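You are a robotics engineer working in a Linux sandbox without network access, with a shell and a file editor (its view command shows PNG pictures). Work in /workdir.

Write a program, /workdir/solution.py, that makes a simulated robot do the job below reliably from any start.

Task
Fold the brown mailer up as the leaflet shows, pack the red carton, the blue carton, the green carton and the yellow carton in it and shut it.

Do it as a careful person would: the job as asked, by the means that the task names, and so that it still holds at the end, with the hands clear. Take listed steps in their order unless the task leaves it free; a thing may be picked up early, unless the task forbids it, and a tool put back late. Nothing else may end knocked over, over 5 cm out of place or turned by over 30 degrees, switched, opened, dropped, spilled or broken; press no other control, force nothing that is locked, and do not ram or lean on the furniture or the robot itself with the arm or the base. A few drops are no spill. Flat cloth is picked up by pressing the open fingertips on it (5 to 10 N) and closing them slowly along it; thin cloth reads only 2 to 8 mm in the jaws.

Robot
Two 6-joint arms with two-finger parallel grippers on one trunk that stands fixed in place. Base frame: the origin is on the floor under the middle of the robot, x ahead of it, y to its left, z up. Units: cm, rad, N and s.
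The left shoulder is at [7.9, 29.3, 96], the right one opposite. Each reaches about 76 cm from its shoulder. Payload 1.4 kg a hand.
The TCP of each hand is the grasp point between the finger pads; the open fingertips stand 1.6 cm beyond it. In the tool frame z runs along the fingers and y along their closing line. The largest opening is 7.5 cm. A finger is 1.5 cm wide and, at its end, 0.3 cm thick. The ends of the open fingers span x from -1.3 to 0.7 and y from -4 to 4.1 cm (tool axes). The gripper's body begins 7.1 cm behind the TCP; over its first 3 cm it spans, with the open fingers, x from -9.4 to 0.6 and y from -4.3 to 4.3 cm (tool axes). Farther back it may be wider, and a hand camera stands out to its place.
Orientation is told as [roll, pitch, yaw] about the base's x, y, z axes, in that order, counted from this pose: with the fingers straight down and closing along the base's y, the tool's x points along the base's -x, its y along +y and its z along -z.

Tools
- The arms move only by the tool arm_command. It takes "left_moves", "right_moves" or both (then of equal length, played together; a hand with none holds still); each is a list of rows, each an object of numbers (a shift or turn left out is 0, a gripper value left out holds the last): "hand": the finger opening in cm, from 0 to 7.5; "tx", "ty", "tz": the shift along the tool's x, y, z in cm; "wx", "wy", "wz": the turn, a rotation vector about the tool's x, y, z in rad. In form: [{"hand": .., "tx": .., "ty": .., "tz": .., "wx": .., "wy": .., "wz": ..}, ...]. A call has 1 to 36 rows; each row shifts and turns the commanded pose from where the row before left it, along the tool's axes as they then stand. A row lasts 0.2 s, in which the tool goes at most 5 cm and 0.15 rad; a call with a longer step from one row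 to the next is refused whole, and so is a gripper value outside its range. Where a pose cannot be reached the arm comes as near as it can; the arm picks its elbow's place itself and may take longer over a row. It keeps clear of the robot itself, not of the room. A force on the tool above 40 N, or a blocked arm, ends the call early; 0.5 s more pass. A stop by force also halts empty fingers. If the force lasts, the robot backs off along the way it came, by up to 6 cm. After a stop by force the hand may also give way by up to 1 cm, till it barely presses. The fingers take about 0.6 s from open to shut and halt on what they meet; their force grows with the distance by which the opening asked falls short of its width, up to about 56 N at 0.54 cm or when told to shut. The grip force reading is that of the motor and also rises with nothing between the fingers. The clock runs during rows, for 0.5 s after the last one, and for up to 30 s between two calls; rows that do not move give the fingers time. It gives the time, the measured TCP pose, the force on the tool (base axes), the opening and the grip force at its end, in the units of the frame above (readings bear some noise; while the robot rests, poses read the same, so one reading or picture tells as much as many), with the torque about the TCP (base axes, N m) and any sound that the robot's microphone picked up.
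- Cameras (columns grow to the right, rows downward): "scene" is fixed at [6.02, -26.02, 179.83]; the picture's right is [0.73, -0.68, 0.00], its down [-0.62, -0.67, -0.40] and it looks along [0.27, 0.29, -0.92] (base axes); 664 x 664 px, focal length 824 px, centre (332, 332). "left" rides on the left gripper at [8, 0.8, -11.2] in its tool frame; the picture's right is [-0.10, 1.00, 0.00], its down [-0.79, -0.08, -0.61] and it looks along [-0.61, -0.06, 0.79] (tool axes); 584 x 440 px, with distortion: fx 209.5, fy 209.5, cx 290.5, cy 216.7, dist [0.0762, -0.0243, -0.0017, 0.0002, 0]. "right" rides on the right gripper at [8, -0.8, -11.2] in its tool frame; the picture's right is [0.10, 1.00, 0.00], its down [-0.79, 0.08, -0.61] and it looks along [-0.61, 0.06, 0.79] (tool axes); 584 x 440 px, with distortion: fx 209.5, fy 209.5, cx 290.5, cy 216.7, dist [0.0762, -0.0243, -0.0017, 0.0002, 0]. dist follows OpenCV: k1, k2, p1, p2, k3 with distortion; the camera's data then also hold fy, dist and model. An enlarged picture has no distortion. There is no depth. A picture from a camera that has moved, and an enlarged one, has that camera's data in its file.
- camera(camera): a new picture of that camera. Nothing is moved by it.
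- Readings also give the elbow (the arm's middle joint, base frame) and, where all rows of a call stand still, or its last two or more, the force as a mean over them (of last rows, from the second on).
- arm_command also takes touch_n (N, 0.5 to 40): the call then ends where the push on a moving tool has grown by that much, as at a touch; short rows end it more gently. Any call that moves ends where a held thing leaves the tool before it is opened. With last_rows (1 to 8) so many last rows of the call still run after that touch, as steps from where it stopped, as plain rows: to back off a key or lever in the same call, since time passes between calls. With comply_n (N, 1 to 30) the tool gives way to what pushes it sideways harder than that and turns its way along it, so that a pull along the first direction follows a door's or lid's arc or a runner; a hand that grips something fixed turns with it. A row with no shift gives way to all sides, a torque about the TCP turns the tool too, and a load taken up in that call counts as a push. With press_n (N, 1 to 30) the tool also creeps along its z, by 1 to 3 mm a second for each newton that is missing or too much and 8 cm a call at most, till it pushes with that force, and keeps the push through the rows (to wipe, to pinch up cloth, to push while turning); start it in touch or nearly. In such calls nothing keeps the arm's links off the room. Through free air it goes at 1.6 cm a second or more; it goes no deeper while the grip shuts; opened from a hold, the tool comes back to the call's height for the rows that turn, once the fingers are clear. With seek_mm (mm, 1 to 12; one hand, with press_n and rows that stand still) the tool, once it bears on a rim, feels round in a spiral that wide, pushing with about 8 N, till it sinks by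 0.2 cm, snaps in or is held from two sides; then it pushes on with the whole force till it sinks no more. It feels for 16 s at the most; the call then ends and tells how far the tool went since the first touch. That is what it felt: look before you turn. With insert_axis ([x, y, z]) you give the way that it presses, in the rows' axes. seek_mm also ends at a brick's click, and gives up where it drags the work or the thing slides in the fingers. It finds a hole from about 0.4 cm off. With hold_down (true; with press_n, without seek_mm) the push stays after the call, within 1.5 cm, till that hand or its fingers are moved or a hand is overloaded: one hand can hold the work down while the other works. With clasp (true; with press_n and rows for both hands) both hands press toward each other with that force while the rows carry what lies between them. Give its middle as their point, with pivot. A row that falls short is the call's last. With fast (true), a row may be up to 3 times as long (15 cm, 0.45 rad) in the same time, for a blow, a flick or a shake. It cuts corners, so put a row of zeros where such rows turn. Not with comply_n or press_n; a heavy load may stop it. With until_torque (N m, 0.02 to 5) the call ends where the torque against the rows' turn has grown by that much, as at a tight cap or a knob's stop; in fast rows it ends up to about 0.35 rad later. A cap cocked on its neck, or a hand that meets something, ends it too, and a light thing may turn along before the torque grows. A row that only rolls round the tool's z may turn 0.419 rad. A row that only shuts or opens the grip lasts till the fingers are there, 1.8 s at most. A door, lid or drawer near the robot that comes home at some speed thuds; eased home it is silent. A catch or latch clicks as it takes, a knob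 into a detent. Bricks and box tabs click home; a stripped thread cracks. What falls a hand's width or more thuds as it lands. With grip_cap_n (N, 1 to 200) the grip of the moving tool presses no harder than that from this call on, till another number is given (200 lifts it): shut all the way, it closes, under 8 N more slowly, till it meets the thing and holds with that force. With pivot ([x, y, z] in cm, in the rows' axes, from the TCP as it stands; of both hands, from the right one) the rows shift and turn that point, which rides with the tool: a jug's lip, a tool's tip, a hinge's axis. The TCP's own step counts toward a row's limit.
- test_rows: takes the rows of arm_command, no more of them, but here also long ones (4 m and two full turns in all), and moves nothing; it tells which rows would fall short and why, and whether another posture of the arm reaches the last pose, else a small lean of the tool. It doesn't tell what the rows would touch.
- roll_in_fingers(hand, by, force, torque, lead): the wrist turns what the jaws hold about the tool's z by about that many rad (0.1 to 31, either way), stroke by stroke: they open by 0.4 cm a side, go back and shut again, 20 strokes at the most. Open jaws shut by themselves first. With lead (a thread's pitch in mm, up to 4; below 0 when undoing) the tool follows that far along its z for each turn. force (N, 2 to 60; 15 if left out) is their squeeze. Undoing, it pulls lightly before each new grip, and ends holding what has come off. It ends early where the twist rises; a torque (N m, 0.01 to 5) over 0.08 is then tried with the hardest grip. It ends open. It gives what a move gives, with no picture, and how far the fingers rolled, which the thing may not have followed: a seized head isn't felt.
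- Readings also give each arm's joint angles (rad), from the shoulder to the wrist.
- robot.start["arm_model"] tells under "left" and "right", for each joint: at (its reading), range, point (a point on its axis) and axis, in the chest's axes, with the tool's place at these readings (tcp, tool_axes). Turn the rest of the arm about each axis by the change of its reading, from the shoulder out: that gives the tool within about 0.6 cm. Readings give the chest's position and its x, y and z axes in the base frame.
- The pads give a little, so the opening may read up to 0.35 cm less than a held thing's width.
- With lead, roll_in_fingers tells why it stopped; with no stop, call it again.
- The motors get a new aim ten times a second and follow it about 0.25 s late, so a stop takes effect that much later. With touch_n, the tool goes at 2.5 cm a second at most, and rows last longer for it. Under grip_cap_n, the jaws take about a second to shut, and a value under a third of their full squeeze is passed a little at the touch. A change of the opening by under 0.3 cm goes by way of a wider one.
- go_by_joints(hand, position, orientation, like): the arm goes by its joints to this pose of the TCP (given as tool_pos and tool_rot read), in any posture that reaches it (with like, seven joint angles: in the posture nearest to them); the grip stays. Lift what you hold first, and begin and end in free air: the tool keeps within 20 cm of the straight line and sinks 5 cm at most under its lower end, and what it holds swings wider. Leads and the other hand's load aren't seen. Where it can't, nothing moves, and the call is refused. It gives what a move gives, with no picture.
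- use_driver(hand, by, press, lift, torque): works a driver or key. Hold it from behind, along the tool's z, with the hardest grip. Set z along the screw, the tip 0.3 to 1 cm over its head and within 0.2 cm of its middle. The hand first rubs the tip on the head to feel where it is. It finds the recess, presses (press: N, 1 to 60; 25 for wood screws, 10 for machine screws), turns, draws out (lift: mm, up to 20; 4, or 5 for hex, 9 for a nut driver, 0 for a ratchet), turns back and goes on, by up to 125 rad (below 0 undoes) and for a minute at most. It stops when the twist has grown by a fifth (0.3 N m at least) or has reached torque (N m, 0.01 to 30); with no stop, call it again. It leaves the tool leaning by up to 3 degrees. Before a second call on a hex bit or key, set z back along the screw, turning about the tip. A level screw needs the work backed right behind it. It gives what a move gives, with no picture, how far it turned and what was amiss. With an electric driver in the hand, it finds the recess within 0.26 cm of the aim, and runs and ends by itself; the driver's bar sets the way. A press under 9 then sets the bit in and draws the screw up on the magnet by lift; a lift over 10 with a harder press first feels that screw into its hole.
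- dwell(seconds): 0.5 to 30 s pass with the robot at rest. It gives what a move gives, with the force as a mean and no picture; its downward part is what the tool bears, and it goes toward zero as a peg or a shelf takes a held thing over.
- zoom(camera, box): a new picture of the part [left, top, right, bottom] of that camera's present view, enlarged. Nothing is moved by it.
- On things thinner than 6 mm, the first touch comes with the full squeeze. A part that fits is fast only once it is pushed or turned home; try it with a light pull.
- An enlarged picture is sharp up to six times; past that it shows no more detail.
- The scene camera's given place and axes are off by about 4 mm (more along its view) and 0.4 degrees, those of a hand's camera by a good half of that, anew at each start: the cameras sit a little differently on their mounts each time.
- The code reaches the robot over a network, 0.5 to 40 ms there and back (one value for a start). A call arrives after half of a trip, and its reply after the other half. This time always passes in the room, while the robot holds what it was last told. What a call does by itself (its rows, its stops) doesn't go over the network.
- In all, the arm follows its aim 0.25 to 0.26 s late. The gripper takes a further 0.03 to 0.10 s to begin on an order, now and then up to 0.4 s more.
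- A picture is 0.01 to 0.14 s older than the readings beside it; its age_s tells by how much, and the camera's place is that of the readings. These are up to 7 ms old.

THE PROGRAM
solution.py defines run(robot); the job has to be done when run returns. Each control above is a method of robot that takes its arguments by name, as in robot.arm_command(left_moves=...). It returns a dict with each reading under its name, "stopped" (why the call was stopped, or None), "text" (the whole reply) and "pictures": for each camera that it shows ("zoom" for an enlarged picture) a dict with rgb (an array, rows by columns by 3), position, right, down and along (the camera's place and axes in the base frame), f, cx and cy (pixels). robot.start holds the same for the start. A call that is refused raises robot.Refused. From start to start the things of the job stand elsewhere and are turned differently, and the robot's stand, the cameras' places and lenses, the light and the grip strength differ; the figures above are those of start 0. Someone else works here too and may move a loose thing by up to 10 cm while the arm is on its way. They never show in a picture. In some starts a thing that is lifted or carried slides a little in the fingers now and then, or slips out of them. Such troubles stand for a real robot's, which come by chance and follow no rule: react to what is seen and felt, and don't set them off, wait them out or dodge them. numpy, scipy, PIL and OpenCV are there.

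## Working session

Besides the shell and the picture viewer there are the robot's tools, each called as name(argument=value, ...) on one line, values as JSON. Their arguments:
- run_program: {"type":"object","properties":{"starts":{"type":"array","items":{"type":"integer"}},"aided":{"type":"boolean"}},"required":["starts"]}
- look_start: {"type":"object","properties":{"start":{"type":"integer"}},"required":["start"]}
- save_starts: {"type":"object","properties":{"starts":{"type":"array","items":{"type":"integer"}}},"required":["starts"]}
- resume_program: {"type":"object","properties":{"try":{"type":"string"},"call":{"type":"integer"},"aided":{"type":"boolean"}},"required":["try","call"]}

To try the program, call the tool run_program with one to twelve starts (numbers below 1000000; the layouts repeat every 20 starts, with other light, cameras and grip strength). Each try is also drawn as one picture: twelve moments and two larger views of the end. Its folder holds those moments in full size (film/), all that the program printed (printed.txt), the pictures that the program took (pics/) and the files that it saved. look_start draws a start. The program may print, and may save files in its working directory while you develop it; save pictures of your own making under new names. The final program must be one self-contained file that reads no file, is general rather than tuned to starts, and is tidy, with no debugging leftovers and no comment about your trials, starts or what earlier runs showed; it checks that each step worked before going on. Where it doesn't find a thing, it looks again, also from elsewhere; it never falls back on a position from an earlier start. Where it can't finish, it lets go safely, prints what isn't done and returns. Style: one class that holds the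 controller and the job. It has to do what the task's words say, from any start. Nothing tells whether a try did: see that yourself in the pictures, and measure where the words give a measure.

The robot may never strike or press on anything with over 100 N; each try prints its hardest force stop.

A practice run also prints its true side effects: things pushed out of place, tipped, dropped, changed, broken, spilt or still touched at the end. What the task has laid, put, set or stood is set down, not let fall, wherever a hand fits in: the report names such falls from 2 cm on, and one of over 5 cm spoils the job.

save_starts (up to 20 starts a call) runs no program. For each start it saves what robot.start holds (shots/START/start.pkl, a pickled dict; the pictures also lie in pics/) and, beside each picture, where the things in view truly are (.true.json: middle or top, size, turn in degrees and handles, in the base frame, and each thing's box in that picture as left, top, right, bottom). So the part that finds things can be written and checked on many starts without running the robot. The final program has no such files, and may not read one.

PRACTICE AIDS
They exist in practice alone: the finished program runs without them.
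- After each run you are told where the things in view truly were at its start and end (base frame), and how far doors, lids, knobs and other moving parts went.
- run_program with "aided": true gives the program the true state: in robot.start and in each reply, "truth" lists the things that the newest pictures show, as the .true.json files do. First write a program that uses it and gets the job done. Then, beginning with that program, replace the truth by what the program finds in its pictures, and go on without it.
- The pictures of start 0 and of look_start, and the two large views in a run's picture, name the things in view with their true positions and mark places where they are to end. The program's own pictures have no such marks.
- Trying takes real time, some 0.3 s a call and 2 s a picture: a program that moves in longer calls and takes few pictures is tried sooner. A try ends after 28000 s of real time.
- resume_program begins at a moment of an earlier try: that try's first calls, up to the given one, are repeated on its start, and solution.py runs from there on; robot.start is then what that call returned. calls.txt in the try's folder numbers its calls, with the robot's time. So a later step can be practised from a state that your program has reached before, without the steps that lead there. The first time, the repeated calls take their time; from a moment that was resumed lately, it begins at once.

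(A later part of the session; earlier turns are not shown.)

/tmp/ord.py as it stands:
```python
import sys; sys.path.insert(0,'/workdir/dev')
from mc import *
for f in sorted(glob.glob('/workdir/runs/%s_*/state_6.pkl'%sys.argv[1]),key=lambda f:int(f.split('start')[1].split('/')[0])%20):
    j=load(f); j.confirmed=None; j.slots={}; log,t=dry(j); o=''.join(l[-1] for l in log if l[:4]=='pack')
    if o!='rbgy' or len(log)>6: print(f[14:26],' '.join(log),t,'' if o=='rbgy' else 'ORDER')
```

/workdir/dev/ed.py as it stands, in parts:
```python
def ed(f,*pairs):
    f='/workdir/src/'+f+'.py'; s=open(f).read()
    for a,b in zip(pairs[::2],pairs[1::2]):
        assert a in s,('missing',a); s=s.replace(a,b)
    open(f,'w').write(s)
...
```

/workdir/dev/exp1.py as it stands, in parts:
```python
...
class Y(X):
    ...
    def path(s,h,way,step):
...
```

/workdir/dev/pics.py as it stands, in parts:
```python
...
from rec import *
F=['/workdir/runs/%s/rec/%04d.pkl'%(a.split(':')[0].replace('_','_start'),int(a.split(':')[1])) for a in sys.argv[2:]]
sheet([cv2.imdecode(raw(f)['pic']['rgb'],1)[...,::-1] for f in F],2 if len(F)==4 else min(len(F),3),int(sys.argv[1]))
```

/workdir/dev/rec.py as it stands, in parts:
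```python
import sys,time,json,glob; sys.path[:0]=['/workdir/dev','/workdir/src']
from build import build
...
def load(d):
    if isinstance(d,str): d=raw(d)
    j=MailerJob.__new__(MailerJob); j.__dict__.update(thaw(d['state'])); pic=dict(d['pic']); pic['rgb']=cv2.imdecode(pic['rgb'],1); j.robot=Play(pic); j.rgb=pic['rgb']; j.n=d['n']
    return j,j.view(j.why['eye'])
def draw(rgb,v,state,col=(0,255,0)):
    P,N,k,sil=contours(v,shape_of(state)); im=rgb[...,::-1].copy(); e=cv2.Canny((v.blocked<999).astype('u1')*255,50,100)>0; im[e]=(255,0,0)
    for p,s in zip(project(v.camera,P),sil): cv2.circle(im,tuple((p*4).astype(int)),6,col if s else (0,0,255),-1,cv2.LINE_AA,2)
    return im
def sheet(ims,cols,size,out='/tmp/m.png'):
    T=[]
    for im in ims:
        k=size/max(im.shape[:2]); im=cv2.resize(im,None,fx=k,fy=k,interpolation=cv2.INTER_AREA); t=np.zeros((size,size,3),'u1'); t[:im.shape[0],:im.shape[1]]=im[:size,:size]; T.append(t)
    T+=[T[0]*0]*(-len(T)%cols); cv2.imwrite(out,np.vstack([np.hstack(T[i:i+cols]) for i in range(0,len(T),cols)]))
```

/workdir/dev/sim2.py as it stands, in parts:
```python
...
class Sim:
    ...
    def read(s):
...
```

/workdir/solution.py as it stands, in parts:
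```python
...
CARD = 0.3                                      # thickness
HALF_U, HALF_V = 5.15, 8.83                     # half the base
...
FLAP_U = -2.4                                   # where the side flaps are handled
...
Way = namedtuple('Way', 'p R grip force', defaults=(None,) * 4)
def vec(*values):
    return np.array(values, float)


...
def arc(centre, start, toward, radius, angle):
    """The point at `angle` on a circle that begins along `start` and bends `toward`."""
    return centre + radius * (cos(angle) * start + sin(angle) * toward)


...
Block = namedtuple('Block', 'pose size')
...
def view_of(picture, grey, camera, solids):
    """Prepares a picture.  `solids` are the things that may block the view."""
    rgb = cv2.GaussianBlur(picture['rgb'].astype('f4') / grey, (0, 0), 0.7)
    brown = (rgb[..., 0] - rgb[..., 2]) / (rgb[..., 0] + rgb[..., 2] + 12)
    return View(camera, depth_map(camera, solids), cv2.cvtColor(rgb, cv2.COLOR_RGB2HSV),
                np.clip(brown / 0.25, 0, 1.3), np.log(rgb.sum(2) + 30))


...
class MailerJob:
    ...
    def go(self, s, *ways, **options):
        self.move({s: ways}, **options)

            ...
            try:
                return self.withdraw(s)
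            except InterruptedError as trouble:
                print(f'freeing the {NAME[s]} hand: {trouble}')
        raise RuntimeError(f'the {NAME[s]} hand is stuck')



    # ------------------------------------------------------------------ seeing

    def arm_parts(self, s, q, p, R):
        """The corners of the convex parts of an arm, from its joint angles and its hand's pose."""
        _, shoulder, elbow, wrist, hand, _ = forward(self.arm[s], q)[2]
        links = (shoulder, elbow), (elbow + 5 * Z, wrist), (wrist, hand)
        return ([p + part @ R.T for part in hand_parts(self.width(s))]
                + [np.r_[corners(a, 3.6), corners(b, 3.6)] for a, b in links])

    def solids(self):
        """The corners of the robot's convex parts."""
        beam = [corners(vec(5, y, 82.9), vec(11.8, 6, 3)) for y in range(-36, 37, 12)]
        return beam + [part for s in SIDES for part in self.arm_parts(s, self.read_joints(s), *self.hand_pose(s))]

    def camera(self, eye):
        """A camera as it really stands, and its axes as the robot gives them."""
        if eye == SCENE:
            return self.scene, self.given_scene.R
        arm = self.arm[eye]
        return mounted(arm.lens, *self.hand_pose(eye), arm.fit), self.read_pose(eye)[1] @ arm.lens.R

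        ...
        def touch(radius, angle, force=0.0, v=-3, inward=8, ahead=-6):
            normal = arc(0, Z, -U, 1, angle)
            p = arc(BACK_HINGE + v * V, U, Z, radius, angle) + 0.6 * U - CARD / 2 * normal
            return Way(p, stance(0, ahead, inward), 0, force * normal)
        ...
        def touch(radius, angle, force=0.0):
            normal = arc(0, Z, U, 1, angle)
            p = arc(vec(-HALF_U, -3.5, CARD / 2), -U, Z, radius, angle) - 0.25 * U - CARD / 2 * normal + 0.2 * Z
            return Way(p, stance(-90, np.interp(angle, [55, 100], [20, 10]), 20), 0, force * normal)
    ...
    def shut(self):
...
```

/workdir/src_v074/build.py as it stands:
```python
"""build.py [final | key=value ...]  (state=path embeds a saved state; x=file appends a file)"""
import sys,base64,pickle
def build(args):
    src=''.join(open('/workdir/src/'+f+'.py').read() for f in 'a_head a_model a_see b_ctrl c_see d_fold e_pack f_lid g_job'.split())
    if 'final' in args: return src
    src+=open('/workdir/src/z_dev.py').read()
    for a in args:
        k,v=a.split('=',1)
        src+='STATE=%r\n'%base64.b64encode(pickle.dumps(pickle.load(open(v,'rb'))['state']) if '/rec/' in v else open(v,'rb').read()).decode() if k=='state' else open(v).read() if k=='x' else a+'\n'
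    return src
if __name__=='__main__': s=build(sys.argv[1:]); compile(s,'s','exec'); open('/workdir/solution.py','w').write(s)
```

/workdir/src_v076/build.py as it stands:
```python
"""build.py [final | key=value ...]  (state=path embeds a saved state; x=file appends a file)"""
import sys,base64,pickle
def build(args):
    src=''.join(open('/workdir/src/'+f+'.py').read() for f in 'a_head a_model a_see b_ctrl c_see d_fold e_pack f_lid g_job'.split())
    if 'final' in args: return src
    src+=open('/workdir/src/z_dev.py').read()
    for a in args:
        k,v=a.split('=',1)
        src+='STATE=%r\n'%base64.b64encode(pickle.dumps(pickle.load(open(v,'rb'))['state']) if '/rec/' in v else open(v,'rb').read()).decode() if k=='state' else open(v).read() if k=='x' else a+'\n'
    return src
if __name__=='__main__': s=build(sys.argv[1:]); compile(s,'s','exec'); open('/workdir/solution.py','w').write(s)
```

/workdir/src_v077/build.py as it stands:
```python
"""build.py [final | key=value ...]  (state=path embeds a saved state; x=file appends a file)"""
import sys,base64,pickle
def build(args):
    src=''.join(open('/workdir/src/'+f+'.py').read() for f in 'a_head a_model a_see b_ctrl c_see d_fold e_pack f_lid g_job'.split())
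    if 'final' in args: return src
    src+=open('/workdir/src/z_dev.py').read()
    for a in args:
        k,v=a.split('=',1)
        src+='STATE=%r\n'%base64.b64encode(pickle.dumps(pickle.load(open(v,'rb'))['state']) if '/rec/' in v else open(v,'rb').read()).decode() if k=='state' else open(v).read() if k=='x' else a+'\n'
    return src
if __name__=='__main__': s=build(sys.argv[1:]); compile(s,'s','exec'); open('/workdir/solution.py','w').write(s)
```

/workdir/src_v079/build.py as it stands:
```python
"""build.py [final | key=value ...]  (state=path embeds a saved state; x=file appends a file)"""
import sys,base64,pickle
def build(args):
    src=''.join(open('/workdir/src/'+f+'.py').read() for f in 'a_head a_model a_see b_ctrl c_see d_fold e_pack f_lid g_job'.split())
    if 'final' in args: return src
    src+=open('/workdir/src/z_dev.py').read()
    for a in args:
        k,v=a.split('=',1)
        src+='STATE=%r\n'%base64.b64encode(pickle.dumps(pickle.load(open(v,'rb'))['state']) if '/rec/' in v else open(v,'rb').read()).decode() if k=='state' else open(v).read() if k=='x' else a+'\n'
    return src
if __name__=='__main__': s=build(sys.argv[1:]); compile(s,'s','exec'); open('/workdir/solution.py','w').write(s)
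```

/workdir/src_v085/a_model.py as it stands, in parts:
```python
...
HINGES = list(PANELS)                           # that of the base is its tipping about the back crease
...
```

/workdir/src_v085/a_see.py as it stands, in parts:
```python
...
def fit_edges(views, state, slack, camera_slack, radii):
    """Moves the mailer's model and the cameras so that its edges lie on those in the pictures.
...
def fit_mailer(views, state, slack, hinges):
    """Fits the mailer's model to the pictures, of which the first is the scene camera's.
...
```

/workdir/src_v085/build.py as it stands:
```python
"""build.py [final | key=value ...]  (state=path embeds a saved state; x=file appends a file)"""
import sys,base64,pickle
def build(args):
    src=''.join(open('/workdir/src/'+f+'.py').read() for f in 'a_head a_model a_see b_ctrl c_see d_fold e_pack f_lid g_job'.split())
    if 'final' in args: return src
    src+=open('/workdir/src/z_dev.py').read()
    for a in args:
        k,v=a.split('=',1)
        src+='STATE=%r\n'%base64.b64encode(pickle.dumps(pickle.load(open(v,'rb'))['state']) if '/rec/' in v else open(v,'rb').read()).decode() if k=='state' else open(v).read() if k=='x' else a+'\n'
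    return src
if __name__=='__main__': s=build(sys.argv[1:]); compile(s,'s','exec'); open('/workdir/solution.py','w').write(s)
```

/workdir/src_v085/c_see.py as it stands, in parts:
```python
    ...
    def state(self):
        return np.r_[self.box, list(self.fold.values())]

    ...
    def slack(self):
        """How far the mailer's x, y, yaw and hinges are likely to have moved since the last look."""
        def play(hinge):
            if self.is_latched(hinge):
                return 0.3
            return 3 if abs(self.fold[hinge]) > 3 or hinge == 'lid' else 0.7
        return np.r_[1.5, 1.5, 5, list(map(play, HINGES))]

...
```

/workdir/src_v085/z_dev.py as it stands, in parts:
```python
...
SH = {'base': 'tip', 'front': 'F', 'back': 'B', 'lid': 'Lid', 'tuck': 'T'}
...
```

```bash
cd /workdir/dev && cat > /tmp/lk.py <<'EOF'
import sys; sys.path.insert(0,'/workdir/dev')
from rec import *
run=sys.argv[1].replace('_','_start'); ims=[]
for grp in sys.argv[2:]:
    JV=[load('/workdir/runs/%s/rec/%04d.pkl'%(run,int(n))) for n in grp.split(',')]; j=JV[0][0]
    a,m,st=fit_mailer([v for _,v in JV],j.state(),j.slack(),j.why['hinges'])
    T=np.r_[j.T['box'],[j.T['fold'][h] for h in HINGES]]
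    print(grp,'prior',j.box.round(1),'fit',st[:3].round(1),'true',T[:3].round(1),'matched %.2f'%m,[(SH[h],round(p),round(x),round(t)) for h,p,x,t in zip(HINGES,j.state()[3:],st[3:],T[3:]) if abs(x-t)>4])
    print('  at truth',fit_edges([v for _,v in JV],T,j.slack(),[.05,.02]+[.08,.2]*(len(JV)-1),(.5,.35,.35))[2].tolist())
    ims+=[draw(j.rgb,v,st) for j,v in JV]
sheet(ims,2,520)
EOF
python3 /tmp/lk.py 086_173 144,145 151,152
```

```text
144,145 prior [34.   7.7 10. ] fit [33.7  7.3 10. ] true [33.7  6.9  9.3] matched 0.62 [('tip', 0, -1, 4), ('Lo', 0, 0, 4)]
  at truth [[84, 179], [72, 181]]
151,152 prior [33.8  7.3 10. ] fit [35.3  7.  13.1] true [35.4  6.7 12.3] matched 0.52 [('Lbe', -10, -12, -4), ('Lo', -1, 0, 4)]
  at truth [[102, 196], [60, 161]]
```

View /tmp/m.png

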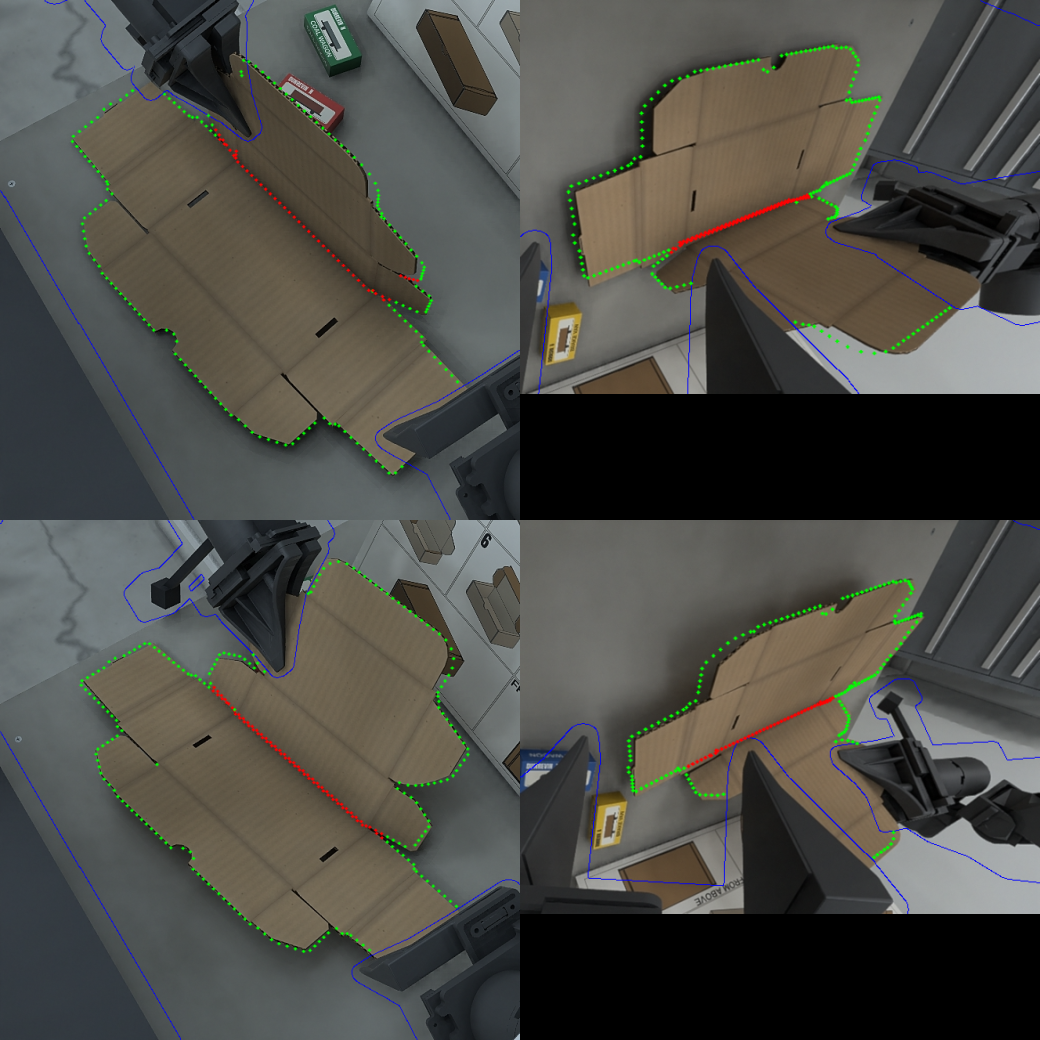

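```bash
cd /workdir && cp -r src src_v086 && python3 src/build.py final && awk 'length>120{print FILENAME":"FNR": "length}' solution.py; python3 - <<'EOF'
import re
s=open('/workdir/solution.py').read()
for m in re.finditer(r'\n\n\n+ +\S.*|\n\n\n\n+.*|[^\n]\n\n(?:def|class|@)\b.*|[^\n]\n    # -----.*',s): print(s[:m.start()].count('\n')+1,repr(m.group()[:70]))
print(len(s.splitlines()))
EOF
python3 -m pyflakes solution.py 2>&1 | head; cat src/a_model.py
```

```text
solution.py:210: 122
solution.py:854: 123
solution.py:898: 122
solution.py:1037: 123
solution.py:1266: 122
solution.py:1377: 121
solution.py:1443: 121
solution.py:1459: 122
solution.py:1906: 122
862 '\n\n\n\n    # ------------------------------------------------------------'
1910
python3.13: No module named pyflakes
def between(first, second, part):
    """The waypoint a part of the way from one to another."""
    return Way(first.p + part * (second.p - first.p),
               rotation(part * rotation_vector(second.R @ first.R.T)) @ first.R, second.grip)


def corners(middle, half):
    return middle + np.array(list(product((-1, 1), repeat=3))) * half


def hand_parts(grip):
    """The corners of the convex parts of a hand, in its tool axes from the tip."""
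    sections = [(0, -0.55, 0.2), (-2.7, -3.15, 0.75), (-4.8, -5.3, 1.5), (-6.6, -9.4, 2.2), (-7.8, -9.4, 2.4)]
    parts = [np.array([(x, side * (grip / 2 + y), z) for z, back, thick in pair for x in (0.6, back) for y in (0, thick)])
             for side in SIDES for pair in zip(sections, sections[1:])]
    return parts + [corners(vec(-4.4, 0, -8.6), vec(5, 4.3, 0.8)), corners(vec(-4.4, 0, -16), vec(3.2, 3.2, 7)),
                    corners(vec(8.7, 0, -13.8), vec(1.4, 2, 1.4)), corners(vec(3, 0, -13.8), vec(5, 1, 0.8))]


@cache
def hand_points(grip):
    """Points all over a hand, in its tool axes from the tip."""
    points = [(share * part + (1 - share) * part[:, None]).reshape(-1, 3)
              for part in hand_parts(grip) for share in (0.25, 0.5)]
    return np.unique(np.vstack(points), axis=0)


# A box that stands on the table: its (x, y, yaw) and its length, width and height.
Block = namedtuple('Block', 'pose size')
BEAM = Block(vec(0, 0, 0), vec(37.5, 200, 14))   # the robot's own, with the distance that it keeps from it


def block_points(block):
    origin, axes = frame(block.pose)
    return origin + np.array(list(product((-0.5, 0, 0.5), (-0.5, 0, 0.5), (0, 1)))) * block.size @ axes.T


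def gap(points, block):
    """How far the nearest of some points is outside a block."""
    origin, axes = frame(block.pose)
    return (np.abs((points - origin) @ axes) - block.size * vec(0.5, 0.5, 1)).max(1).min()


def off_beam(way):
    """A waypoint in the base frame, leant back as far as it takes to keep the hand off the robot's beam."""
    for back in range(0, 50, 2):
        R = turn(y=back) @ way.R
        if gap(way.p + hand_points(0) @ R.T, BEAM) > 0:
            break
    return way._replace(R=R)


# A panel of the flat blank: what it hangs on, a point and the axis of that hinge, and its outline.
Panel = namedtuple('Panel', 'parent pivot axis outline')


def make_panels():
    def flat(*points):
        return np.array([(u, v, 0.0) for u, v in points])

    def doubled(mirror, *points):
        return np.r_[flat(*points), flat(*points)[::-1] * (1 - 2 * mirror)]
    panels = {
        'base': Panel(None, HALF_U * U, V, doubled(V, (-HALF_U, HALF_V), (HALF_U, HALF_V))),
        'front': Panel('base', -HALF_U * U, V, doubled(V, (-HALF_U, 8.53), (-10.62, 8.53), (-10.62, 1.08),
                                                       (-10.08, 0.93), (-9.6, 0.4))),
        'back': Panel('base', HALF_U * U, -V, doubled(V, (HALF_U, 8.53), (10.65, 8.53))),
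        'lid': Panel('back', 10.65 * U, -V, doubled(V, (10.65, 7.75), (20.55, 7.75))),
        'tuck': Panel('lid', 20.55 * U, -V, doubled(V, (20.55, 7.25), (23.15, 7.25), (24, 7.08), (24.72, 6.6),
                                                    (25.2, 5.88), (25.37, 5.03)))}
    ear = flat((10.43, 8.53), (10.27, 10.75), (8.83, 13.22), (5.8, 13.22), (5.42, 12.85), (5.42, 8.53))
    wing = flat((10.87, 7.75), (11, 8.4), (11.35, 9.2), (11.85, 9.9), (12.8, 10.8), (13.85, 11.55), (15, 12.3),
                (18.25, 12.3), (19.85, 7.75))
    for s in SIDES:
        for name, parent, v, outline in (
                ('front ear', 'front', EAR_V, ear * (1 - 2 * U)), ('back ear', 'back', EAR_V, ear),
                ('outer', 'base', HALF_V, doubled(U, (HALF_U, HALF_V), (5.28, 9.4), (5.28, 14.38))),
                ('top', ('outer', s), 14.33, doubled(U, (4.87, 14.38), (4.84, 15))),
                ('inner', ('top', s), 15, doubled(U, (4.84, 15), (4.56, 20.31), (1, 20.31), (0.8, 20.6))),
                ('wing', 'lid', WING_V, wing)):
            panels[name, s] = Panel(parent, s * v * V, s * U, outline * vec(1, s, 1))
    return panels


PANELS = make_panels()
HINGES = list(PANELS)                           # that of the base is its tipping about the back crease

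# Points along the outlines of the flat panels, with the ways along and out of the outline.
Edges = namedtuple('Edges', 'panel point along out')


def index_panels():
    """The panels' edges, a map of the flat blank in mm, and which hinges carry each panel."""
    edges, chart, carries = [], np.full((600, 600), -1, 'i2'), np.eye(len(PANELS))
    for k, panel in enumerate(PANELS.values()):
        outline = panel.outline
        sense = np.sign(np.cross(outline, np.roll(outline, -1, 0))[:, 2].sum())
        for start, side in zip(outline, np.roll(outline, -1, 0) - outline):
            count = int(np.linalg.norm(side) / 0.6)
            edges += [(k, start + side * (n + 0.5) / count, unit(side), sense * np.cross(unit(side), Z))
                      for n in range(count)]
        cv2.fillPoly(chart, [np.round((outline[:, :2] + 30) * 10).astype('i4')], k)
        if panel.parent:
            carries[k] += carries[HINGES.index(panel.parent)]
    return Edges(*map(np.array, zip(*edges))), chart, carries


EDGES, PANEL_MAP, CARRIES = index_panels()


def shape_of(state):
    """Origin and axes of every panel, from the mailer's x, y, yaw and its hinges' angles."""
    origin, axes = frame(state)
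    frames = {None: (origin + CARD / 2 * Z, axes)}
    for (name, panel), angle in zip(PANELS.items(), state[3:]):
        origin, axes = frames[panel.parent]
        bent = axes @ turn(*panel.axis * angle)
        frames[name] = origin + (axes - bent) @ panel.pivot, bent
    return tuple(np.array([frames[name][part] for name in PANELS]) for part in (0, 1))
```

```bash
cd /workdir && awk 'length>120{print FNR": "$0}' solution.py
```

```text
210:     parts = [np.array([(x, side * (grip / 2 + y), z) for z, back, thick in pair for x in (0.6, back) for y in (0, thick)])
854:                 over = Way(unload[0].p + 8 * Z, unload[0].R) if unload else Way(vec(clear[0], max(clear[1], 20), clear[2]))
898:         return view_of(picture, self.grey[eye], taken._replace(p=camera.p, R=camera.R @ given.T @ taken.R), self.solids())
1037:         """Shifts all that the scene camera has given to the distance at which the arms find it, as they know it better."""
1266:         self.go(s, *[touch(17, a, 0, 5.2 - a / 60, 50, (110 - a) / 3.3) for a in np.linspace(start, 86, 5)[1:]], step=1.5)
1377:             outer = arc(vec(FLAP_U, HALF_V, CARD / 2), V, Z, np.interp(end - wall, [55, 105, 165], [4.85, 3, 1.8]), wall)
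1443:             blocks += [Block(self.box, vec(11.5, 19, 6.3)), Block(lid, vec(2.5, 25.5, 15)), Block(lid, vec(3.5, 16, 21))]
1459:         routes = [[goal]] + [[way._replace(p=vec(way.p[0], max(way.p[1], v), way.p[2])) for way in (start, goal)] + [goal]
1906:         print(f'Not done: {", ".join(name for name, _ in steps)}.' if steps else 'The mailer is folded, packed and shut.')
```

```bash
cd /workdir && cat > /tmp/e3.py <<'EOF'
import sys; sys.path.insert(0,'/workdir/dev')
from ed import *
ed('a_model','''    parts = [np.array([(x, side * (grip / 2 + y), z) for z, back, thick in pair for x in (0.6, back) for y in (0, thick)])
''','''    parts = [np.array([(x, side * (grip / 2 + y), z) for z, back, thick in pair
                       for x, y in product((0.6, back), (0, thick))])
''')
ed('b_ctrl','''                over = Way(unload[0].p + 8 * Z, unload[0].R) if unload else Way(vec(clear[0], max(clear[1], 20), clear[2]))
''','''                aside = Way(vec(clear[0], max(clear[1], 20), clear[2]))
                over = Way(unload[0].p + 8 * Z, unload[0].R) if unload else aside
''')
ed('c_see','''        return view_of(picture, self.grey[eye], taken._replace(p=camera.p, R=camera.R @ given.T @ taken.R), self.solids())
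''','''        taken = taken._replace(p=camera.p, R=camera.R @ given.T @ taken.R)
        return view_of(picture, self.grey[eye], taken, self.solids())
''','''"""Shifts all that the scene camera has given to the distance at which the arms find it, as they know it better."""''','''"""Shifts what the scene camera has given to the distance at which the arms find it, as they know it better."""''',
'\n    # ------------------------------------------------------------------ seeing','    # ------------------------------------------------------------------ seeing')
ed('d_fold','''        self.go(s, *[touch(17, a, 0, 5.2 - a / 60, 50, (110 - a) / 3.3) for a in np.linspace(start, 86, 5)[1:]], step=1.5)
''','''        self.go(s, *[touch(17, a, 0, 5.2 - a / 60, 50, (110 - a) / 3.3) for a in np.linspace(start, 86, 5)[1:]],
                step=1.5)
''','''            outer = arc(vec(FLAP_U, HALF_V, CARD / 2), V, Z, np.interp(end - wall, [55, 105, 165], [4.85, 3, 1.8]), wall)
''','''            height = np.interp(end - wall, [55, 105, 165], [4.85, 3, 1.8])
            outer = arc(vec(FLAP_U, HALF_V, CARD / 2), V, Z, height, wall)
''')
ed('e_pack','''            blocks += [Block(self.box, vec(11.5, 19, 6.3)), Block(lid, vec(2.5, 25.5, 15)), Block(lid, vec(3.5, 16, 21))]
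''','''            blocks += [Block(self.box, vec(11.5, 19, 6.3))]
            blocks += [Block(lid, vec(2.5, 25.5, 15)), Block(lid, vec(3.5, 16, 21))]
''','''        routes = [[goal]] + [[way._replace(p=vec(way.p[0], max(way.p[1], v), way.p[2])) for way in (start, goal)] + [goal]
                             for v in (17, 20, 23, 26)]
''','''
        def aside(way, v):
            return way._replace(p=vec(way.p[0], max(way.p[1], v), way.p[2]))
        routes = [[goal]] + [[aside(start, v), aside(goal, v), goal] for v in (17, 20, 23, 26)]
''')
ed('g_job','''        print(f'Not done: {", ".join(name for name, _ in steps)}.' if steps else 'The mailer is folded, packed and shut.')
''','''        undone = ', '.join(name for name, _ in steps)
        print(f'Not done: {undone}.' if undone else 'The mailer is folded, packed and shut.')
''')
EOF
python3 /tmp/e3.py; python3 src/build.py final && awk 'length>120{print FILENAME":"FNR": "length}' solution.py; grep -c "" solution.py; grep -n "truth\|pickle\|open(" solution.py; python3 /tmp/ord.py '085'
```

```text
1918
085_start40/ shifr packr WAY-3,0 shifb packb packg packy 2 
```

run_program(starts=[204,209,211,215,216,217,218,219,220,233])

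```text
start 204: the program ran to its end; ended at 943 s after 640 calls; force stops 0; side effects: none; picture: runs/087_start204/film.png
truly, at the start (base frame, cm): brown mailer middle [30.6, 5.4, 74.1], turned -69.0 degrees; red carton middle [32.4, 26.9, 75.0], turned 143.0 degrees; brown mailer inside top [31.0, 5.6, 74.3], turned -69.0 degrees; blue carton middle [42.4, -15.6, 75.0], turned -40.0 degrees; green carton middle [46.8, 29.3, 75.0], turned 56.0 degrees; yellow carton middle [54.5, -10.2, 75.0], turned 56.0 degrees; brown mailer right wall top middle [35.9, -8.3, 74.1], turned to -0.0 degrees (shut 90.0, open 0.0); brown mailer right inner wall middle [37.0, -11.1, 74.1], turned to -0.0 degrees (shut 90.0, open 0.0); brown mailer right outer wall middle [34.8, -5.4, 74.1], turned to -0.0 degrees (shut 90.0, open 0.0); brown mailer right front ear middle [27.2, -7.4, 74.1], turned to -0.0 degrees (shut 90.0, open 0.0); brown mailer right back ear middle [41.7, -1.8, 74.1], turned to 0.0 degrees (shut 90.0, open 0.0); brown mailer front wall middle [23.3, 2.6, 74.1], turned to 0.0 degrees (shut 90.0, open 0.0); brown mailer back wall middle [38.0, 8.2, 74.1], turned to -0.0 degrees (shut 90.0, open 0.0); brown mailer left wall top middle [25.4, 19.1, 74.1], turned to -0.0 degrees (shut 90.0, open 0.0); brown mailer left outer wall middle [26.5, 16.2, 74.1], turned to -0.0 degrees (shut 90.0, open 0.0); brown mailer left inner wall middle [24.3, 21.9, 74.1], turned to 0.0 degrees (shut 90.0, open 0.0)
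truly, at the end (base frame, cm): brown mailer middle [37.7, -0.1, 74.1], turned -87.0 degrees; red carton middle [40.6, 3.8, 75.3], turned 91.0 degrees; brown mailer inside top [38.1, -0.1, 74.3], turned -87.0 degrees; blue carton middle [41.1, -3.0, 75.3], turned 93.0 degrees; green carton middle [35.7, 3.4, 75.3], turned -87.0 degrees; yellow carton middle [36.3, -3.5, 75.3], turned 95.0 degrees; brown mailer right wall top middle [38.1, -8.6, 79.7], turned to 81.2 degrees (shut 90.0, open 0.0); brown mailer left wall top middle [37.3, 8.4, 79.7], turned to 80.3 degrees (shut 90.0, open 0.0); brown mailer right outer wall middle [38.1, -9.0, 76.9], turned to 89.5 degrees (shut 90.0, open 0.0); brown mailer right front ear middle [34.9, -8.8, 77.0], turned to 89.4 degrees (shut 90.0, open 0.0); brown mailer right inner wall middle [38.1, -8.3, 77.1], turned to 98.0 degrees (shut 90.0, open 0.0); brown mailer left outer wall middle [37.3, 8.7, 76.9], turned to 89.6 degrees (shut 90.0, open 0.0); brown mailer right lid wing middle [38.1, -7.7, 77.4], turned to 93.6 degrees (shut 90.0, open 0.0); brown mailer right back ear middle [40.9, -8.5, 76.7], turned to 89.5 degrees (shut 90.0, open 0.0); brown mailer left back ear middle [40.1, 8.5, 76.7], turned to 89.5 degrees (shut 90.0, open 0.0); brown mailer left inner wall middle [37.3, 8.0, 77.1], turned to 98.8 degrees (shut 90.0, open 0.0)
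truly, parts that move: brown mailer right wall top turns from 90 (shut) to 0 (open) degrees: -0 at the start, -0.9 to 99.2 on the way, 81.2 at the end; brown mailer right inner wall turns from 90 (shut) to 0 (open) degrees: -0 at the start, -0 to 111.2 on the way, 98 at the end; brown mailer right outer wall turns from 90 (shut) to 0 (open) degrees: -0 at the start, -0 to 90.5 on the way, 89.5 at the end; brown mailer right front ear turns from 90 (shut) to 0 (open) degrees: -0 at the start, -31.1 to 148.8 on the way, 89.4 at the end; brown mailer right back ear turns from 90 (shut) to 0 (open) degrees: 0 at the start, -41.2 to 141.7 on the way, 89.5 at the end; brown mailer front wall turns from 90 (shut) to 0 (open) degrees: 0 at the start, 0 to 149.4 on the way, 84.7 at the end; brown mailer back wall turns from 90 (shut) to 0 (open) degrees: -0 at the start, -0.1 to 151.2 on the way, 91.4 at the end; brown mailer left wall top turns from 90 (shut) to 0 (open) degrees: -0 at the start, -0.9 to 98.3 on the way, 80.3 at the end
The mailer is folded, packed and shut.

start 209: the program ran to its end; ended at 951 s after 648 calls; force stops 0; side effects: none; picture: runs/087_start209/film.png
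truly, at the start (base frame, cm): brown mailer middle [35.4, 0.9, 74.1], turned -77.0 degrees; red carton middle [47.5, 28.6, 75.0], turned -169.0 degrees; brown mailer inside top [35.8, 1.0, 74.3], turned -77.0 degrees; blue carton middle [51.2, -15.0, 75.0], turned 146.0 degrees; green carton middle [56.9, 19.4, 75.0], turned 52.0 degrees; yellow carton middle [59.5, -12.0, 75.0], turned -178.0 degrees; brown mailer left inner wall middle [31.4, 18.1, 74.1], turned to -0.0 degrees (shut 90.0, open 0.0); brown mailer right inner wall middle [39.4, -16.3, 74.1], turned to -0.0 degrees (shut 90.0, open 0.0); brown mailer left wall top middle [32.1, 15.2, 74.1], turned to -0.0 degrees (shut 90.0, open 0.0); brown mailer right wall top middle [38.8, -13.4, 74.1], turned to -0.0 degrees (shut 90.0, open 0.0); brown mailer left outer wall middle [32.8, 12.2, 74.1], turned to -0.0 degrees (shut 90.0, open 0.0); brown mailer right front ear middle [30.3, -11.3, 74.1], turned to -0.0 degrees (shut 90.0, open 0.0); brown mailer right outer wall middle [38.1, -10.4, 74.1], turned to -0.0 degrees (shut 90.0, open 0.0)
truly, at the end (base frame, cm): brown mailer middle [38.1, 1.3, 74.1], turned -88.0 degrees; red carton middle [41.2, 4.9, 75.3], turned 92.0 degrees; brown mailer inside top [38.5, 1.3, 74.3], turned -88.0 degrees; blue carton middle [41.4, -2.2, 75.3], turned 94.0 degrees; yellow carton middle [36.7, -2.3, 75.3], turned -87.0 degrees; brown mailer left wall top middle [37.7, 9.8, 79.7], turned to 81.1 degrees (shut 90.0, open 0.0); brown mailer right wall top middle [38.4, -7.2, 79.7], turned to 80.8 degrees (shut 90.0, open 0.0); brown mailer left outer wall middle [37.7, 10.1, 76.9], turned to 89.5 degrees (shut 90.0, open 0.0); brown mailer right outer wall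 middle [38.4, -7.6, 76.9], turned to 89.6 degrees (shut 90.0, open 0.0); brown mailer right front ear middle [35.3, -7.4, 76.9], turned to 89.4 degrees (shut 90.0, open 0.0); brown mailer left inner wall middle [37.7, 9.4, 77.1], turned to 98.1 degrees (shut 90.0, open 0.0); brown mailer left back ear middle [40.6, 9.9, 76.7], turned to 89.5 degrees (shut 90.0, open 0.0); brown mailer right inner wall middle [38.4, -6.9, 77.1], turned to 98.4 degrees (shut 90.0, open 0.0); brown mailer left front ear middle [34.6, 9.6, 76.9], turned to 89.4 degrees (shut 90.0, open 0.0); brown mailer left lid wing middle [37.8, 8.8, 77.4], turned to 94.7 degrees (shut 90.0, open 0.0); brown mailer right lid wing middle [38.4, -6.3, 77.4], turned to 93.0 degrees (shut 90.0, open 0.0)
truly, parts that move: brown mailer left inner wall turns from 90 (shut) to 0 (open) degrees: -0 at the start, -0 to 111.7 on the way, 98.1 at the end; brown mailer right inner wall turns from 90 (shut) to 0 (open) degrees: -0 at the start, -0 to 110.8 on the way, 98.4 at the end; brown mailer left wall top turns from 90 (shut) to 0 (open) degrees: -0 at the start, -1 to 99.1 on the way, 81.1 at the end; brown mailer right wall top turns from 90 (shut) to 0 (open) degrees: -0 at the start, -0 to 99.1 on the way, 80.8 at the end; brown mailer left outer wall turns from 90 (shut) to 0 (open) degrees: -0 at the start, -0.1 to 90.5 on the way, 89.5 at the end; brown mailer right front ear turns from 90 (shut) to 0 (open) degrees: -0 at the start, -36.9 to 144 on the way, 89.4 at the end; brown mailer right outer wall turns from 90 (shut) to 0 (open) degrees: -0 at the start, -0 to 90.5 on the way, 89.6 at the end; brown mailer left back ear turns from 90 (shut) to 0 (open) degrees: 0 at the start, -56 to 147.4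 on the way, 89.5 at the end
The mailer is folded, packed and shut.

start 211: the program ran to its end; ended at 945 s after 624 calls; force stops 0; side effects: none; picture: runs/087_start211/film.png
truly, at the start (base frame, cm): brown mailer middle [43.8, 0.8, 74.1], turned -76.0 degrees; red carton middle [52.0, 22.7, 75.0], turned -72.0 degrees; brown mailer inside top [44.1, 0.9, 74.3], turned -76.0 degrees; blue carton middle [36.7, -21.5, 75.0], turned -22.0 degrees; green carton middle [61.3, 21.0, 75.0], turned -130.0 degrees; yellow carton middle [59.0, -12.7, 75.0], turned -166.0 degrees; brown mailer left inner wall middle [39.5, 18.0, 74.1], turned to -0.0 degrees (shut 90.0, open 0.0); brown mailer right front ear middle [38.8, -11.5, 74.1], turned to -0.0 degrees (shut 90.0, open 0.0); brown mailer left wall top middle [40.2, 15.1, 74.1], turned to -0.0 degrees (shut 90.0, open 0.0); brown mailer front wall middle [36.1, -1.1, 74.1], turned to 0.0 degrees (shut 90.0, open 0.0); brown mailer left outer wall middle [41.0, 12.1, 74.1], turned to -0.0 degrees (shut 90.0, open 0.0); brown mailer left front ear middle [33.6, 9.3, 74.1], turned to -0.0 degrees (shut 90.0, open 0.0); brown mailer right outer wall middle [46.5, -10.5, 74.1], turned to -0.0 degrees (shut 90.0, open 0.0); brown mailer left back ear middle [48.7, 13.1, 74.1], turned to 0.0 degrees (shut 90.0, open 0.0); brown mailer right wall top middle [47.3, -13.5, 74.1], turned to -0.0 degrees (shut 90.0, open 0.0); brown mailer right inner wall middle [48.0, -16.4, 74.1], turned to -0.0 degrees (shut 90.0, open 0.0)
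truly, at the end (base frame, cm): brown mailer middle [40.3, 4.2, 74.1], turned -86.0 degrees; red carton middle [43.2, 8.4, 75.3], turned -86.0 degrees; brown mailer inside top [40.7, 4.2, 74.3], turned -86.0 degrees; blue carton middle [43.8, 1.0, 75.3], turned 95.0 degrees; green carton middle [38.4, 7.8, 75.3], turned 95.0 degrees; yellow carton middle [38.9, 1.2, 75.3], turned -86.0 degrees; brown mailer left wall top middle [39.6, 12.7, 79.7], turned to 82.3 degrees (shut 90.0, open 0.0); brown mailer right wall top middle [40.9, -4.3, 79.7], turned to 81.9 degrees (shut 90.0, open 0.0); brown mailer left outer wall middle [39.6, 13.0, 76.9], turned to 89.5 degrees (shut 90.0, open 0.0); brown mailer left back ear middle [42.5, 12.9, 76.7], turned to 89.5 degrees (shut 90.0, open 0.0); brown mailer right outer wall middle [40.9, -4.6, 76.9], turned to 89.5 degrees (shut 90.0, open 0.0); brown mailer left inner wall middle [39.7, 12.3, 77.1], turned to 96.9 degrees (shut 90.0, open 0.0); brown mailer right front ear middle [37.7, -4.5, 76.9], turned to 89.4 degrees (shut 90.0, open 0.0); brown mailer left front ear middle [36.5, 12.5, 76.9], turned to 89.4 degrees (shut 90.0, open 0.0); brown mailer left lid wing middle [39.8, 11.8, 77.4], turned to 94.3 degrees (shut 90.0, open 0.0); brown mailer right inner wall middle [40.8, -3.9, 77.1], turned to 97.2 degrees (shut 90.0, open 0.0)
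truly, parts that move: brown mailer left inner wall turns from 90 (shut) to 0 (open) degrees: -0 at the start, -0 to 106 on the way, 96.9 at the end; brown mailer right front ear turns from 90 (shut) to 0 (open) degrees: -0 at the start, -78.8 to 142.7 on the way, 89.4 at the end; brown mailer left wall top turns from 90 (shut) to 0 (open) degrees: -0 at the start, -0 to 98.9 on the way, 82.3 at the end; brown mailer front wall turns from 90 (shut) to 0 (open) degrees: 0 at the start, 0 to 163.7 on the way, 85.3 at the end; brown mailer left outer wall turns from 90 (shut) to 0 (open) degrees: -0 at the start, -0.1 to 90.5 on the way, 89.5 at the end; brown mailer left front ear turns from 90 (shut) to 0 (open) degrees: -0 at the start, -78.8 to 145.1 on the way, 89.4 at the end; brown mailer right outer wall turns from 90 (shut) to 0 (open) degrees: -0 at the start, -0.2 to 90.5 on the way, 89.5 at the end; brown mailer left back ear turns from 90 (shut) to 0 (open) degrees: 0 at the start, -12 to 144.4 on the way, 89.5 at the end
folding the front: something is in the way of the hand
The mailer is folded, packed and shut.

start 215: the program ran to its end; ended at 970 s after 649 calls; force stops 0; side effects: none; picture: runs/087_start215/film.png
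truly, at the start (base frame, cm): brown mailer middle [32.4, 8.0, 74.1], turned -105.0 degrees; red carton middle [56.8, 20.3, 75.0], turned 4.0 degrees; brown mailer inside top [32.8, 7.9, 74.3], turned -105.0 degrees; blue carton middle [61.2, -17.2, 75.0], turned -6.0 degrees; green carton middle [50.7, 29.9, 75.0], turned -166.0 degrees; yellow carton middle [58.9, -8.9, 75.0], turned 172.0 degrees; brown mailer left wall top middle [36.1, 22.2, 74.1], turned to -0.0 degrees (shut 90.0, open 0.0); brown mailer left outer wall middle [35.3, 19.2, 74.1], turned to -0.0 degrees (shut 90.0, open 0.0); brown mailer left inner wall middle [36.8, 25.1, 74.1], turned to -0.0 degrees (shut 90.0, open 0.0); brown mailer left front ear middle [27.6, 20.3, 74.1], turned to -0.0 degrees (shut 90.0, open 0.0); brown mailer left back ear middle [42.6, 16.4, 74.1], turned to 0.0 degrees (shut 90.0, open 0.0); brown mailer front wall middle [24.8, 10.0, 74.1], turned to 0.0 degrees (shut 90.0, open 0.0); brown mailer right inner wall middle [28.0, -9.1, 74.1], turned to -0.0 degrees (shut 90.0, open 0.0); brown mailer right wall top middle [28.7, -6.2, 74.1], turned to -0.0 degrees (shut 90.0, open 0.0); brown mailer right outer wall middle [29.5, -3.2, 74.1], turned to -0.0 degrees (shut 90.0, open 0.0); brown mailer back wall middle [40.1, 6.0, 74.1], turned to -0.0 degrees (shut 90.0, open 0.0)
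truly, at the end (base frame, cm): brown mailer middle [37.4, 0.8, 74.1], turned -88.0 degrees; brown mailer inside top [37.8, 0.9, 74.3], turned -88.0 degrees; blue carton middle [40.5, -2.6, 75.3], turned 94.0 degrees; green carton middle [35.9, 4.7, 75.3], turned 91.0 degrees; yellow carton middle [36.1, -2.8, 75.3], turned -86.0 degrees; brown mailer right wall top middle [37.8, -7.7, 79.7], turned to 80.6 degrees (shut 90.0, open 0.0); brown mailer left wall top middle [37.1, 9.4, 79.7], turned to 80.3 degrees (shut 90.0, open 0.0); brown mailer right outer wall middle [37.8, -8.0, 76.9], turned to 89.6 degrees (shut 90.0, open 0.0); brown mailer left outer wall middle [37.1, 9.7, 76.9], turned to 89.6 degrees (shut 90.0, open 0.0); brown mailer right front ear middle [34.7, -7.8, 76.9], turned to 89.4 degrees (shut 90.0, open 0.0); brown mailer right inner wall middle [37.8, -7.3, 77.1], turned to 98.5 degrees (shut 90.0, open 0.0); brown mailer left back ear middle [39.9, 9.5, 76.7], turned to 89.5 degrees (shut 90.0, open 0.0); brown mailer left inner wall middle [37.1, 9.0, 77.1], turned to 98.8 degrees (shut 90.0, open 0.0); brown mailer right lid wing middle [37.8, -6.7, 77.4], turned to 93.5 degrees (shut 90.0, open 0.0); brown mailer right back ear middle [40.6, -7.5, 76.7], turned to 89.5 degrees (shut 90.0, open 0.0); brown mailer left front ear middle [34.0, 9.2, 76.9], turned to 89.4 degrees (shut 90.0, open 0.0)
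truly, parts that move: brown mailer left wall top turns from 90 (shut) to 0 (open) degrees: -0 at the start, -0 to 98.4 on the way, 80.3 at the end; brown mailer left outer wall turns from 90 (shut) to 0 (open) degrees: -0 at the start, -0 to 90.5 on the way, 89.6 at the end; brown mailer left inner wall turns from 90 (shut) to 0 (open) degrees: -0 at the start, -0 to 110.5 on the way, 98.8 at the end; brown mailer left front ear turns from 90 (shut) to 0 (open) degrees: -0 at the start, -34.3 to 143.5 on the way, 89.4 at the end; brown mailer left back ear turns from 90 (shut) to 0 (open) degrees: 0 at the start, -57.4 to 142.9 on the way, 89.5 at the end; brown mailer front wall turns from 90 (shut) to 0 (open) degrees: 0 at the start, 0 to 150.2 on the way, 86.8 at the end; brown mailer right inner wall turns from 90 (shut) to 0 (open) degrees: -0 at the start, -0 to 112.1 on the way, 98.5 at the end; brown mailer right wall top turns from 90 (shut) to 0 (open) degrees: -0 at the start, -0.9 to 98.9 on the way, 80.6 at the end
The mailer is folded, packed and shut.

start 216: the program ran to its end; ended at 1074 s after 721 calls; force stops 0; side effects: none; picture: runs/087_start216/film.png
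truly, at the start (base frame, cm): brown mailer middle [33.6, -13.1, 74.1], turned -75.0 degrees; red carton middle [60.9, -0.1, 75.0], turned -74.0 degrees; brown mailer inside top [34.0, -13.0, 74.3], turned -75.0 degrees; blue carton middle [50.7, -31.8, 75.0], turned 146.0 degrees; green carton middle [50.4, 14.0, 75.0], turned 139.0 degrees; yellow carton middle [56.0, -25.2, 75.0], turned 179.0 degrees; brown mailer left inner wall middle [29.0, 4.0, 74.1], turned to -0.0 degrees (shut 90.0, open 0.0); brown mailer left wall top middle [29.8, 1.1, 74.1], turned to -0.0 degrees (shut 90.0, open 0.0); brown mailer left outer wall middle [30.6, -1.9, 74.1], turned to -0.0 degrees (shut 90.0, open 0.0); brown mailer left back ear middle [38.3, -0.7, 74.1], turned to 0.0 degrees (shut 90.0, open 0.0); brown mailer left lid wing middle [46.3, 0.4, 74.1], turned to 0.0 degrees (shut 90.0, open 0.0); brown mailer left front ear middle [23.3, -4.7, 74.1], turned to -0.0 degrees (shut 90.0, open 0.0); brown mailer right front ear middle [28.9, -25.4, 74.1], turned to -0.0 degrees (shut 90.0, open 0.0); brown mailer right outer wall middle [36.6, -24.3, 74.1], turned to -0.0 degrees (shut 90.0, open 0.0); brown mailer right wall top middle [37.4, -27.3, 74.1], turned to -0.0 degrees (shut 90.0, open 0.0); brown mailer right inner wall middle [38.2, -30.2, 74.1], turned to -0.0 degrees (shut 90.0, open 0.0)
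truly, at the end (base frame, cm): brown mailer middle [36.9, -0.4, 74.1], turned -91.0 degrees; red carton middle [39.6, -4.4, 75.3], turned -91.0 degrees; brown mailer inside top [37.3, -0.4, 74.3], turned -91.0 degrees; blue carton middle [35.4, -3.8, 75.3], turned -91.0 degrees; green carton middle [40.2, 3.6, 75.3], turned 91.0 degrees; yellow carton middle [35.4, 3.4, 75.3], turned -91.0 degrees; brown mailer right wall top middle [36.7, -8.9, 79.7], turned to 80.3 degrees (shut 90.0, open 0.0); brown mailer left wall top middle [37.0, 8.1, 79.7], turned to 82.8 degrees (shut 90.0, open 0.0); brown mailer right outer wall middle [36.7, -9.3, 76.9], turned to 89.6 degrees (shut 90.0, open 0.0); brown mailer left outer wall middle [37.0, 8.4, 76.9], turned to 89.5 degrees (shut 90.0, open 0.0); brown mailer right inner wall middle [36.7, -8.5, 77.1], turned to 98.9 degrees (shut 90.0, open 0.0); brown mailer right back ear middle [39.5, -9.0, 76.7], turned to 89.5 degrees (shut 90.0, open 0.0); brown mailer left front ear middle [33.9, 8.2, 76.9], turned to 89.4 degrees (shut 90.0, open 0.0); brown mailer left inner wall middle [37.0, 7.7, 77.1], turned to 96.4 degrees (shut 90.0, open 0.0); brown mailer right front ear middle [33.6, -8.9, 76.9], turned to 89.4 degrees (shut 90.0, open 0.0); brown mailer right lid wing middle [36.8, -8.0, 77.4], turned to 94.1 degrees (shut 90.0, open 0.0)
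truly, parts that move: brown mailer left inner wall turns from 90 (shut) to 0 (open) degrees: -0 at the start, -0 to 110.5 on the way, 96.4 at the end; brown mailer left wall top turns from 90 (shut) to 0 (open) degrees: -0 at the start, -0.9 to 99 on the way, 82.8 at the end; brown mailer left outer wall turns from 90 (shut) to 0 (open) degrees: -0 at the start, -0.3 to 90.5 on the way, 89.5 at the end; brown mailer left back ear turns from 90 (shut) to 0 (open) degrees: 0 at the start, -47.3 to 138.9 on the way, 89.5 at the end; brown mailer left lid wing turns from 90 (shut) to 0 (open) degrees: 0 at the start, -1.3 to 161.8 on the way, 92 at the end; brown mailer left front ear turns from 90 (shut) to 0 (open) degrees: -0 at the start, -39.2 to 142.9 on the way, 89.4 at the end; brown mailer right front ear turns from 90 (shut) to 0 (open) degrees: -0 at the start, -39.2 to 145.8 on the way, 89.4 at the end; brown mailer right outer wall turns from 90 (shut) to 0 (open) degrees: -0 at the start, -0 to 90.5 on the way, 89.6 at the end
moving the red carton: stopped in row 8 (right hand): the held thing left the tool; the commanded pose is now the measured one
The mailer is folded, packed and shut.

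start 217: the program ran to its end; ended at 1103 s after 726 calls; force stops 0; side effects: none; picture: runs/087_start217/film.png
truly, at the start (base frame, cm): brown mailer middle [29.7, -1.6, 74.1], turned -83.0 degrees; red carton middle [42.4, 15.7, 75.0], turned -168.0 degrees; brown mailer inside top [30.1, -1.5, 74.3], turned -83.0 degrees; blue carton middle [40.7, -24.1, 75.0], turned 19.0 degrees; green carton middle [53.9, 13.6, 75.0], turned -17.0 degrees; yellow carton middle [47.2, -31.0, 75.0], turned 0.0 degrees; brown mailer right inner wall middle [32.0, -19.1, 74.1], turned to -0.0 degrees (shut 90.0, open 0.0); brown mailer right wall top middle [31.6, -16.1, 74.1], turned to -0.0 degrees (shut 90.0, open 0.0); brown mailer right outer wall middle [31.2, -13.1, 74.1], turned to -0.0 degrees (shut 90.0, open 0.0); brown mailer right back ear middle [38.8, -11.2, 74.1], turned to 0.0 degrees (shut 90.0, open 0.0); brown mailer right front ear middle [23.4, -13.2, 74.1], turned to -0.0 degrees (shut 90.0, open 0.0); brown mailer right lid wing middle [46.6, -9.2, 74.1], turned to 0.0 degrees (shut 90.0, open 0.0); brown mailer back wall middle [37.6, -0.6, 74.1], turned to -0.0 degrees (shut 90.0, open 0.0); brown mailer front wall middle [21.9, -2.6, 74.1], turned to 0.0 degrees (shut 90.0, open 0.0); brown mailer lid middle [45.2, 0.4, 74.1], turned to -0.0 degrees (shut 90.0, open 0.0); brown mailer tuck flap middle [52.6, 1.4, 74.1], turned to -0.0 degrees (shut 90.0, open 0.0)
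truly, at the end (base frame, cm): brown mailer middle [38.2, 0.4, 74.1], turned -89.0 degrees; red carton middle [41.2, -2.7, 75.3], turned -87.0 degrees; brown mailer inside top [38.6, 0.4, 74.3], turned -89.0 degrees; blue carton middle [36.9, -3.1, 75.3], turned 94.0 degrees; yellow carton middle [36.9, 4.4, 75.3], turned 91.0 degrees; brown mailer left wall top middle [38.1, 8.9, 79.7], turned to 80.1 degrees (shut 90.0, open 0.0); brown mailer right wall top middle [38.3, -8.1, 79.7], turned to 79.8 degrees (shut 90.0, open 0.0); brown mailer left outer wall middle [38.1, 9.2, 76.9], turned to 89.6 degrees (shut 90.0, open 0.0); brown mailer right outer wall middle [38.3, -8.5, 76.9], turned to 89.6 degrees (shut 90.0, open 0.0); brown mailer left inner wall middle [38.1, 8.5, 77.1], turned to 99.1 degrees (shut 90.0, open 0.0); brown mailer left front ear middle [35.0, 8.9, 76.9], turned to 89.4 degrees (shut 90.0, open 0.0); brown mailer left back ear middle [41.0, 8.9, 76.7], turned to 89.5 degrees (shut 90.0, open 0.0); brown mailer left lid wing middle [38.2, 7.9, 77.4], turned to 94.7 degrees (shut 90.0, open 0.0); brown mailer right front ear middle [35.2, -8.2, 76.9], turned to 89.4 degrees (shut 90.0, open 0.0); brown mailer right inner wall middle [38.3, -7.7, 77.1], turned to 99.4 degrees (shut 90.0, open 0.0); brown mailer right back ear middle [41.2, -8.1, 76.7], turned to 89.5 degrees (shut 90.0, open 0.0)
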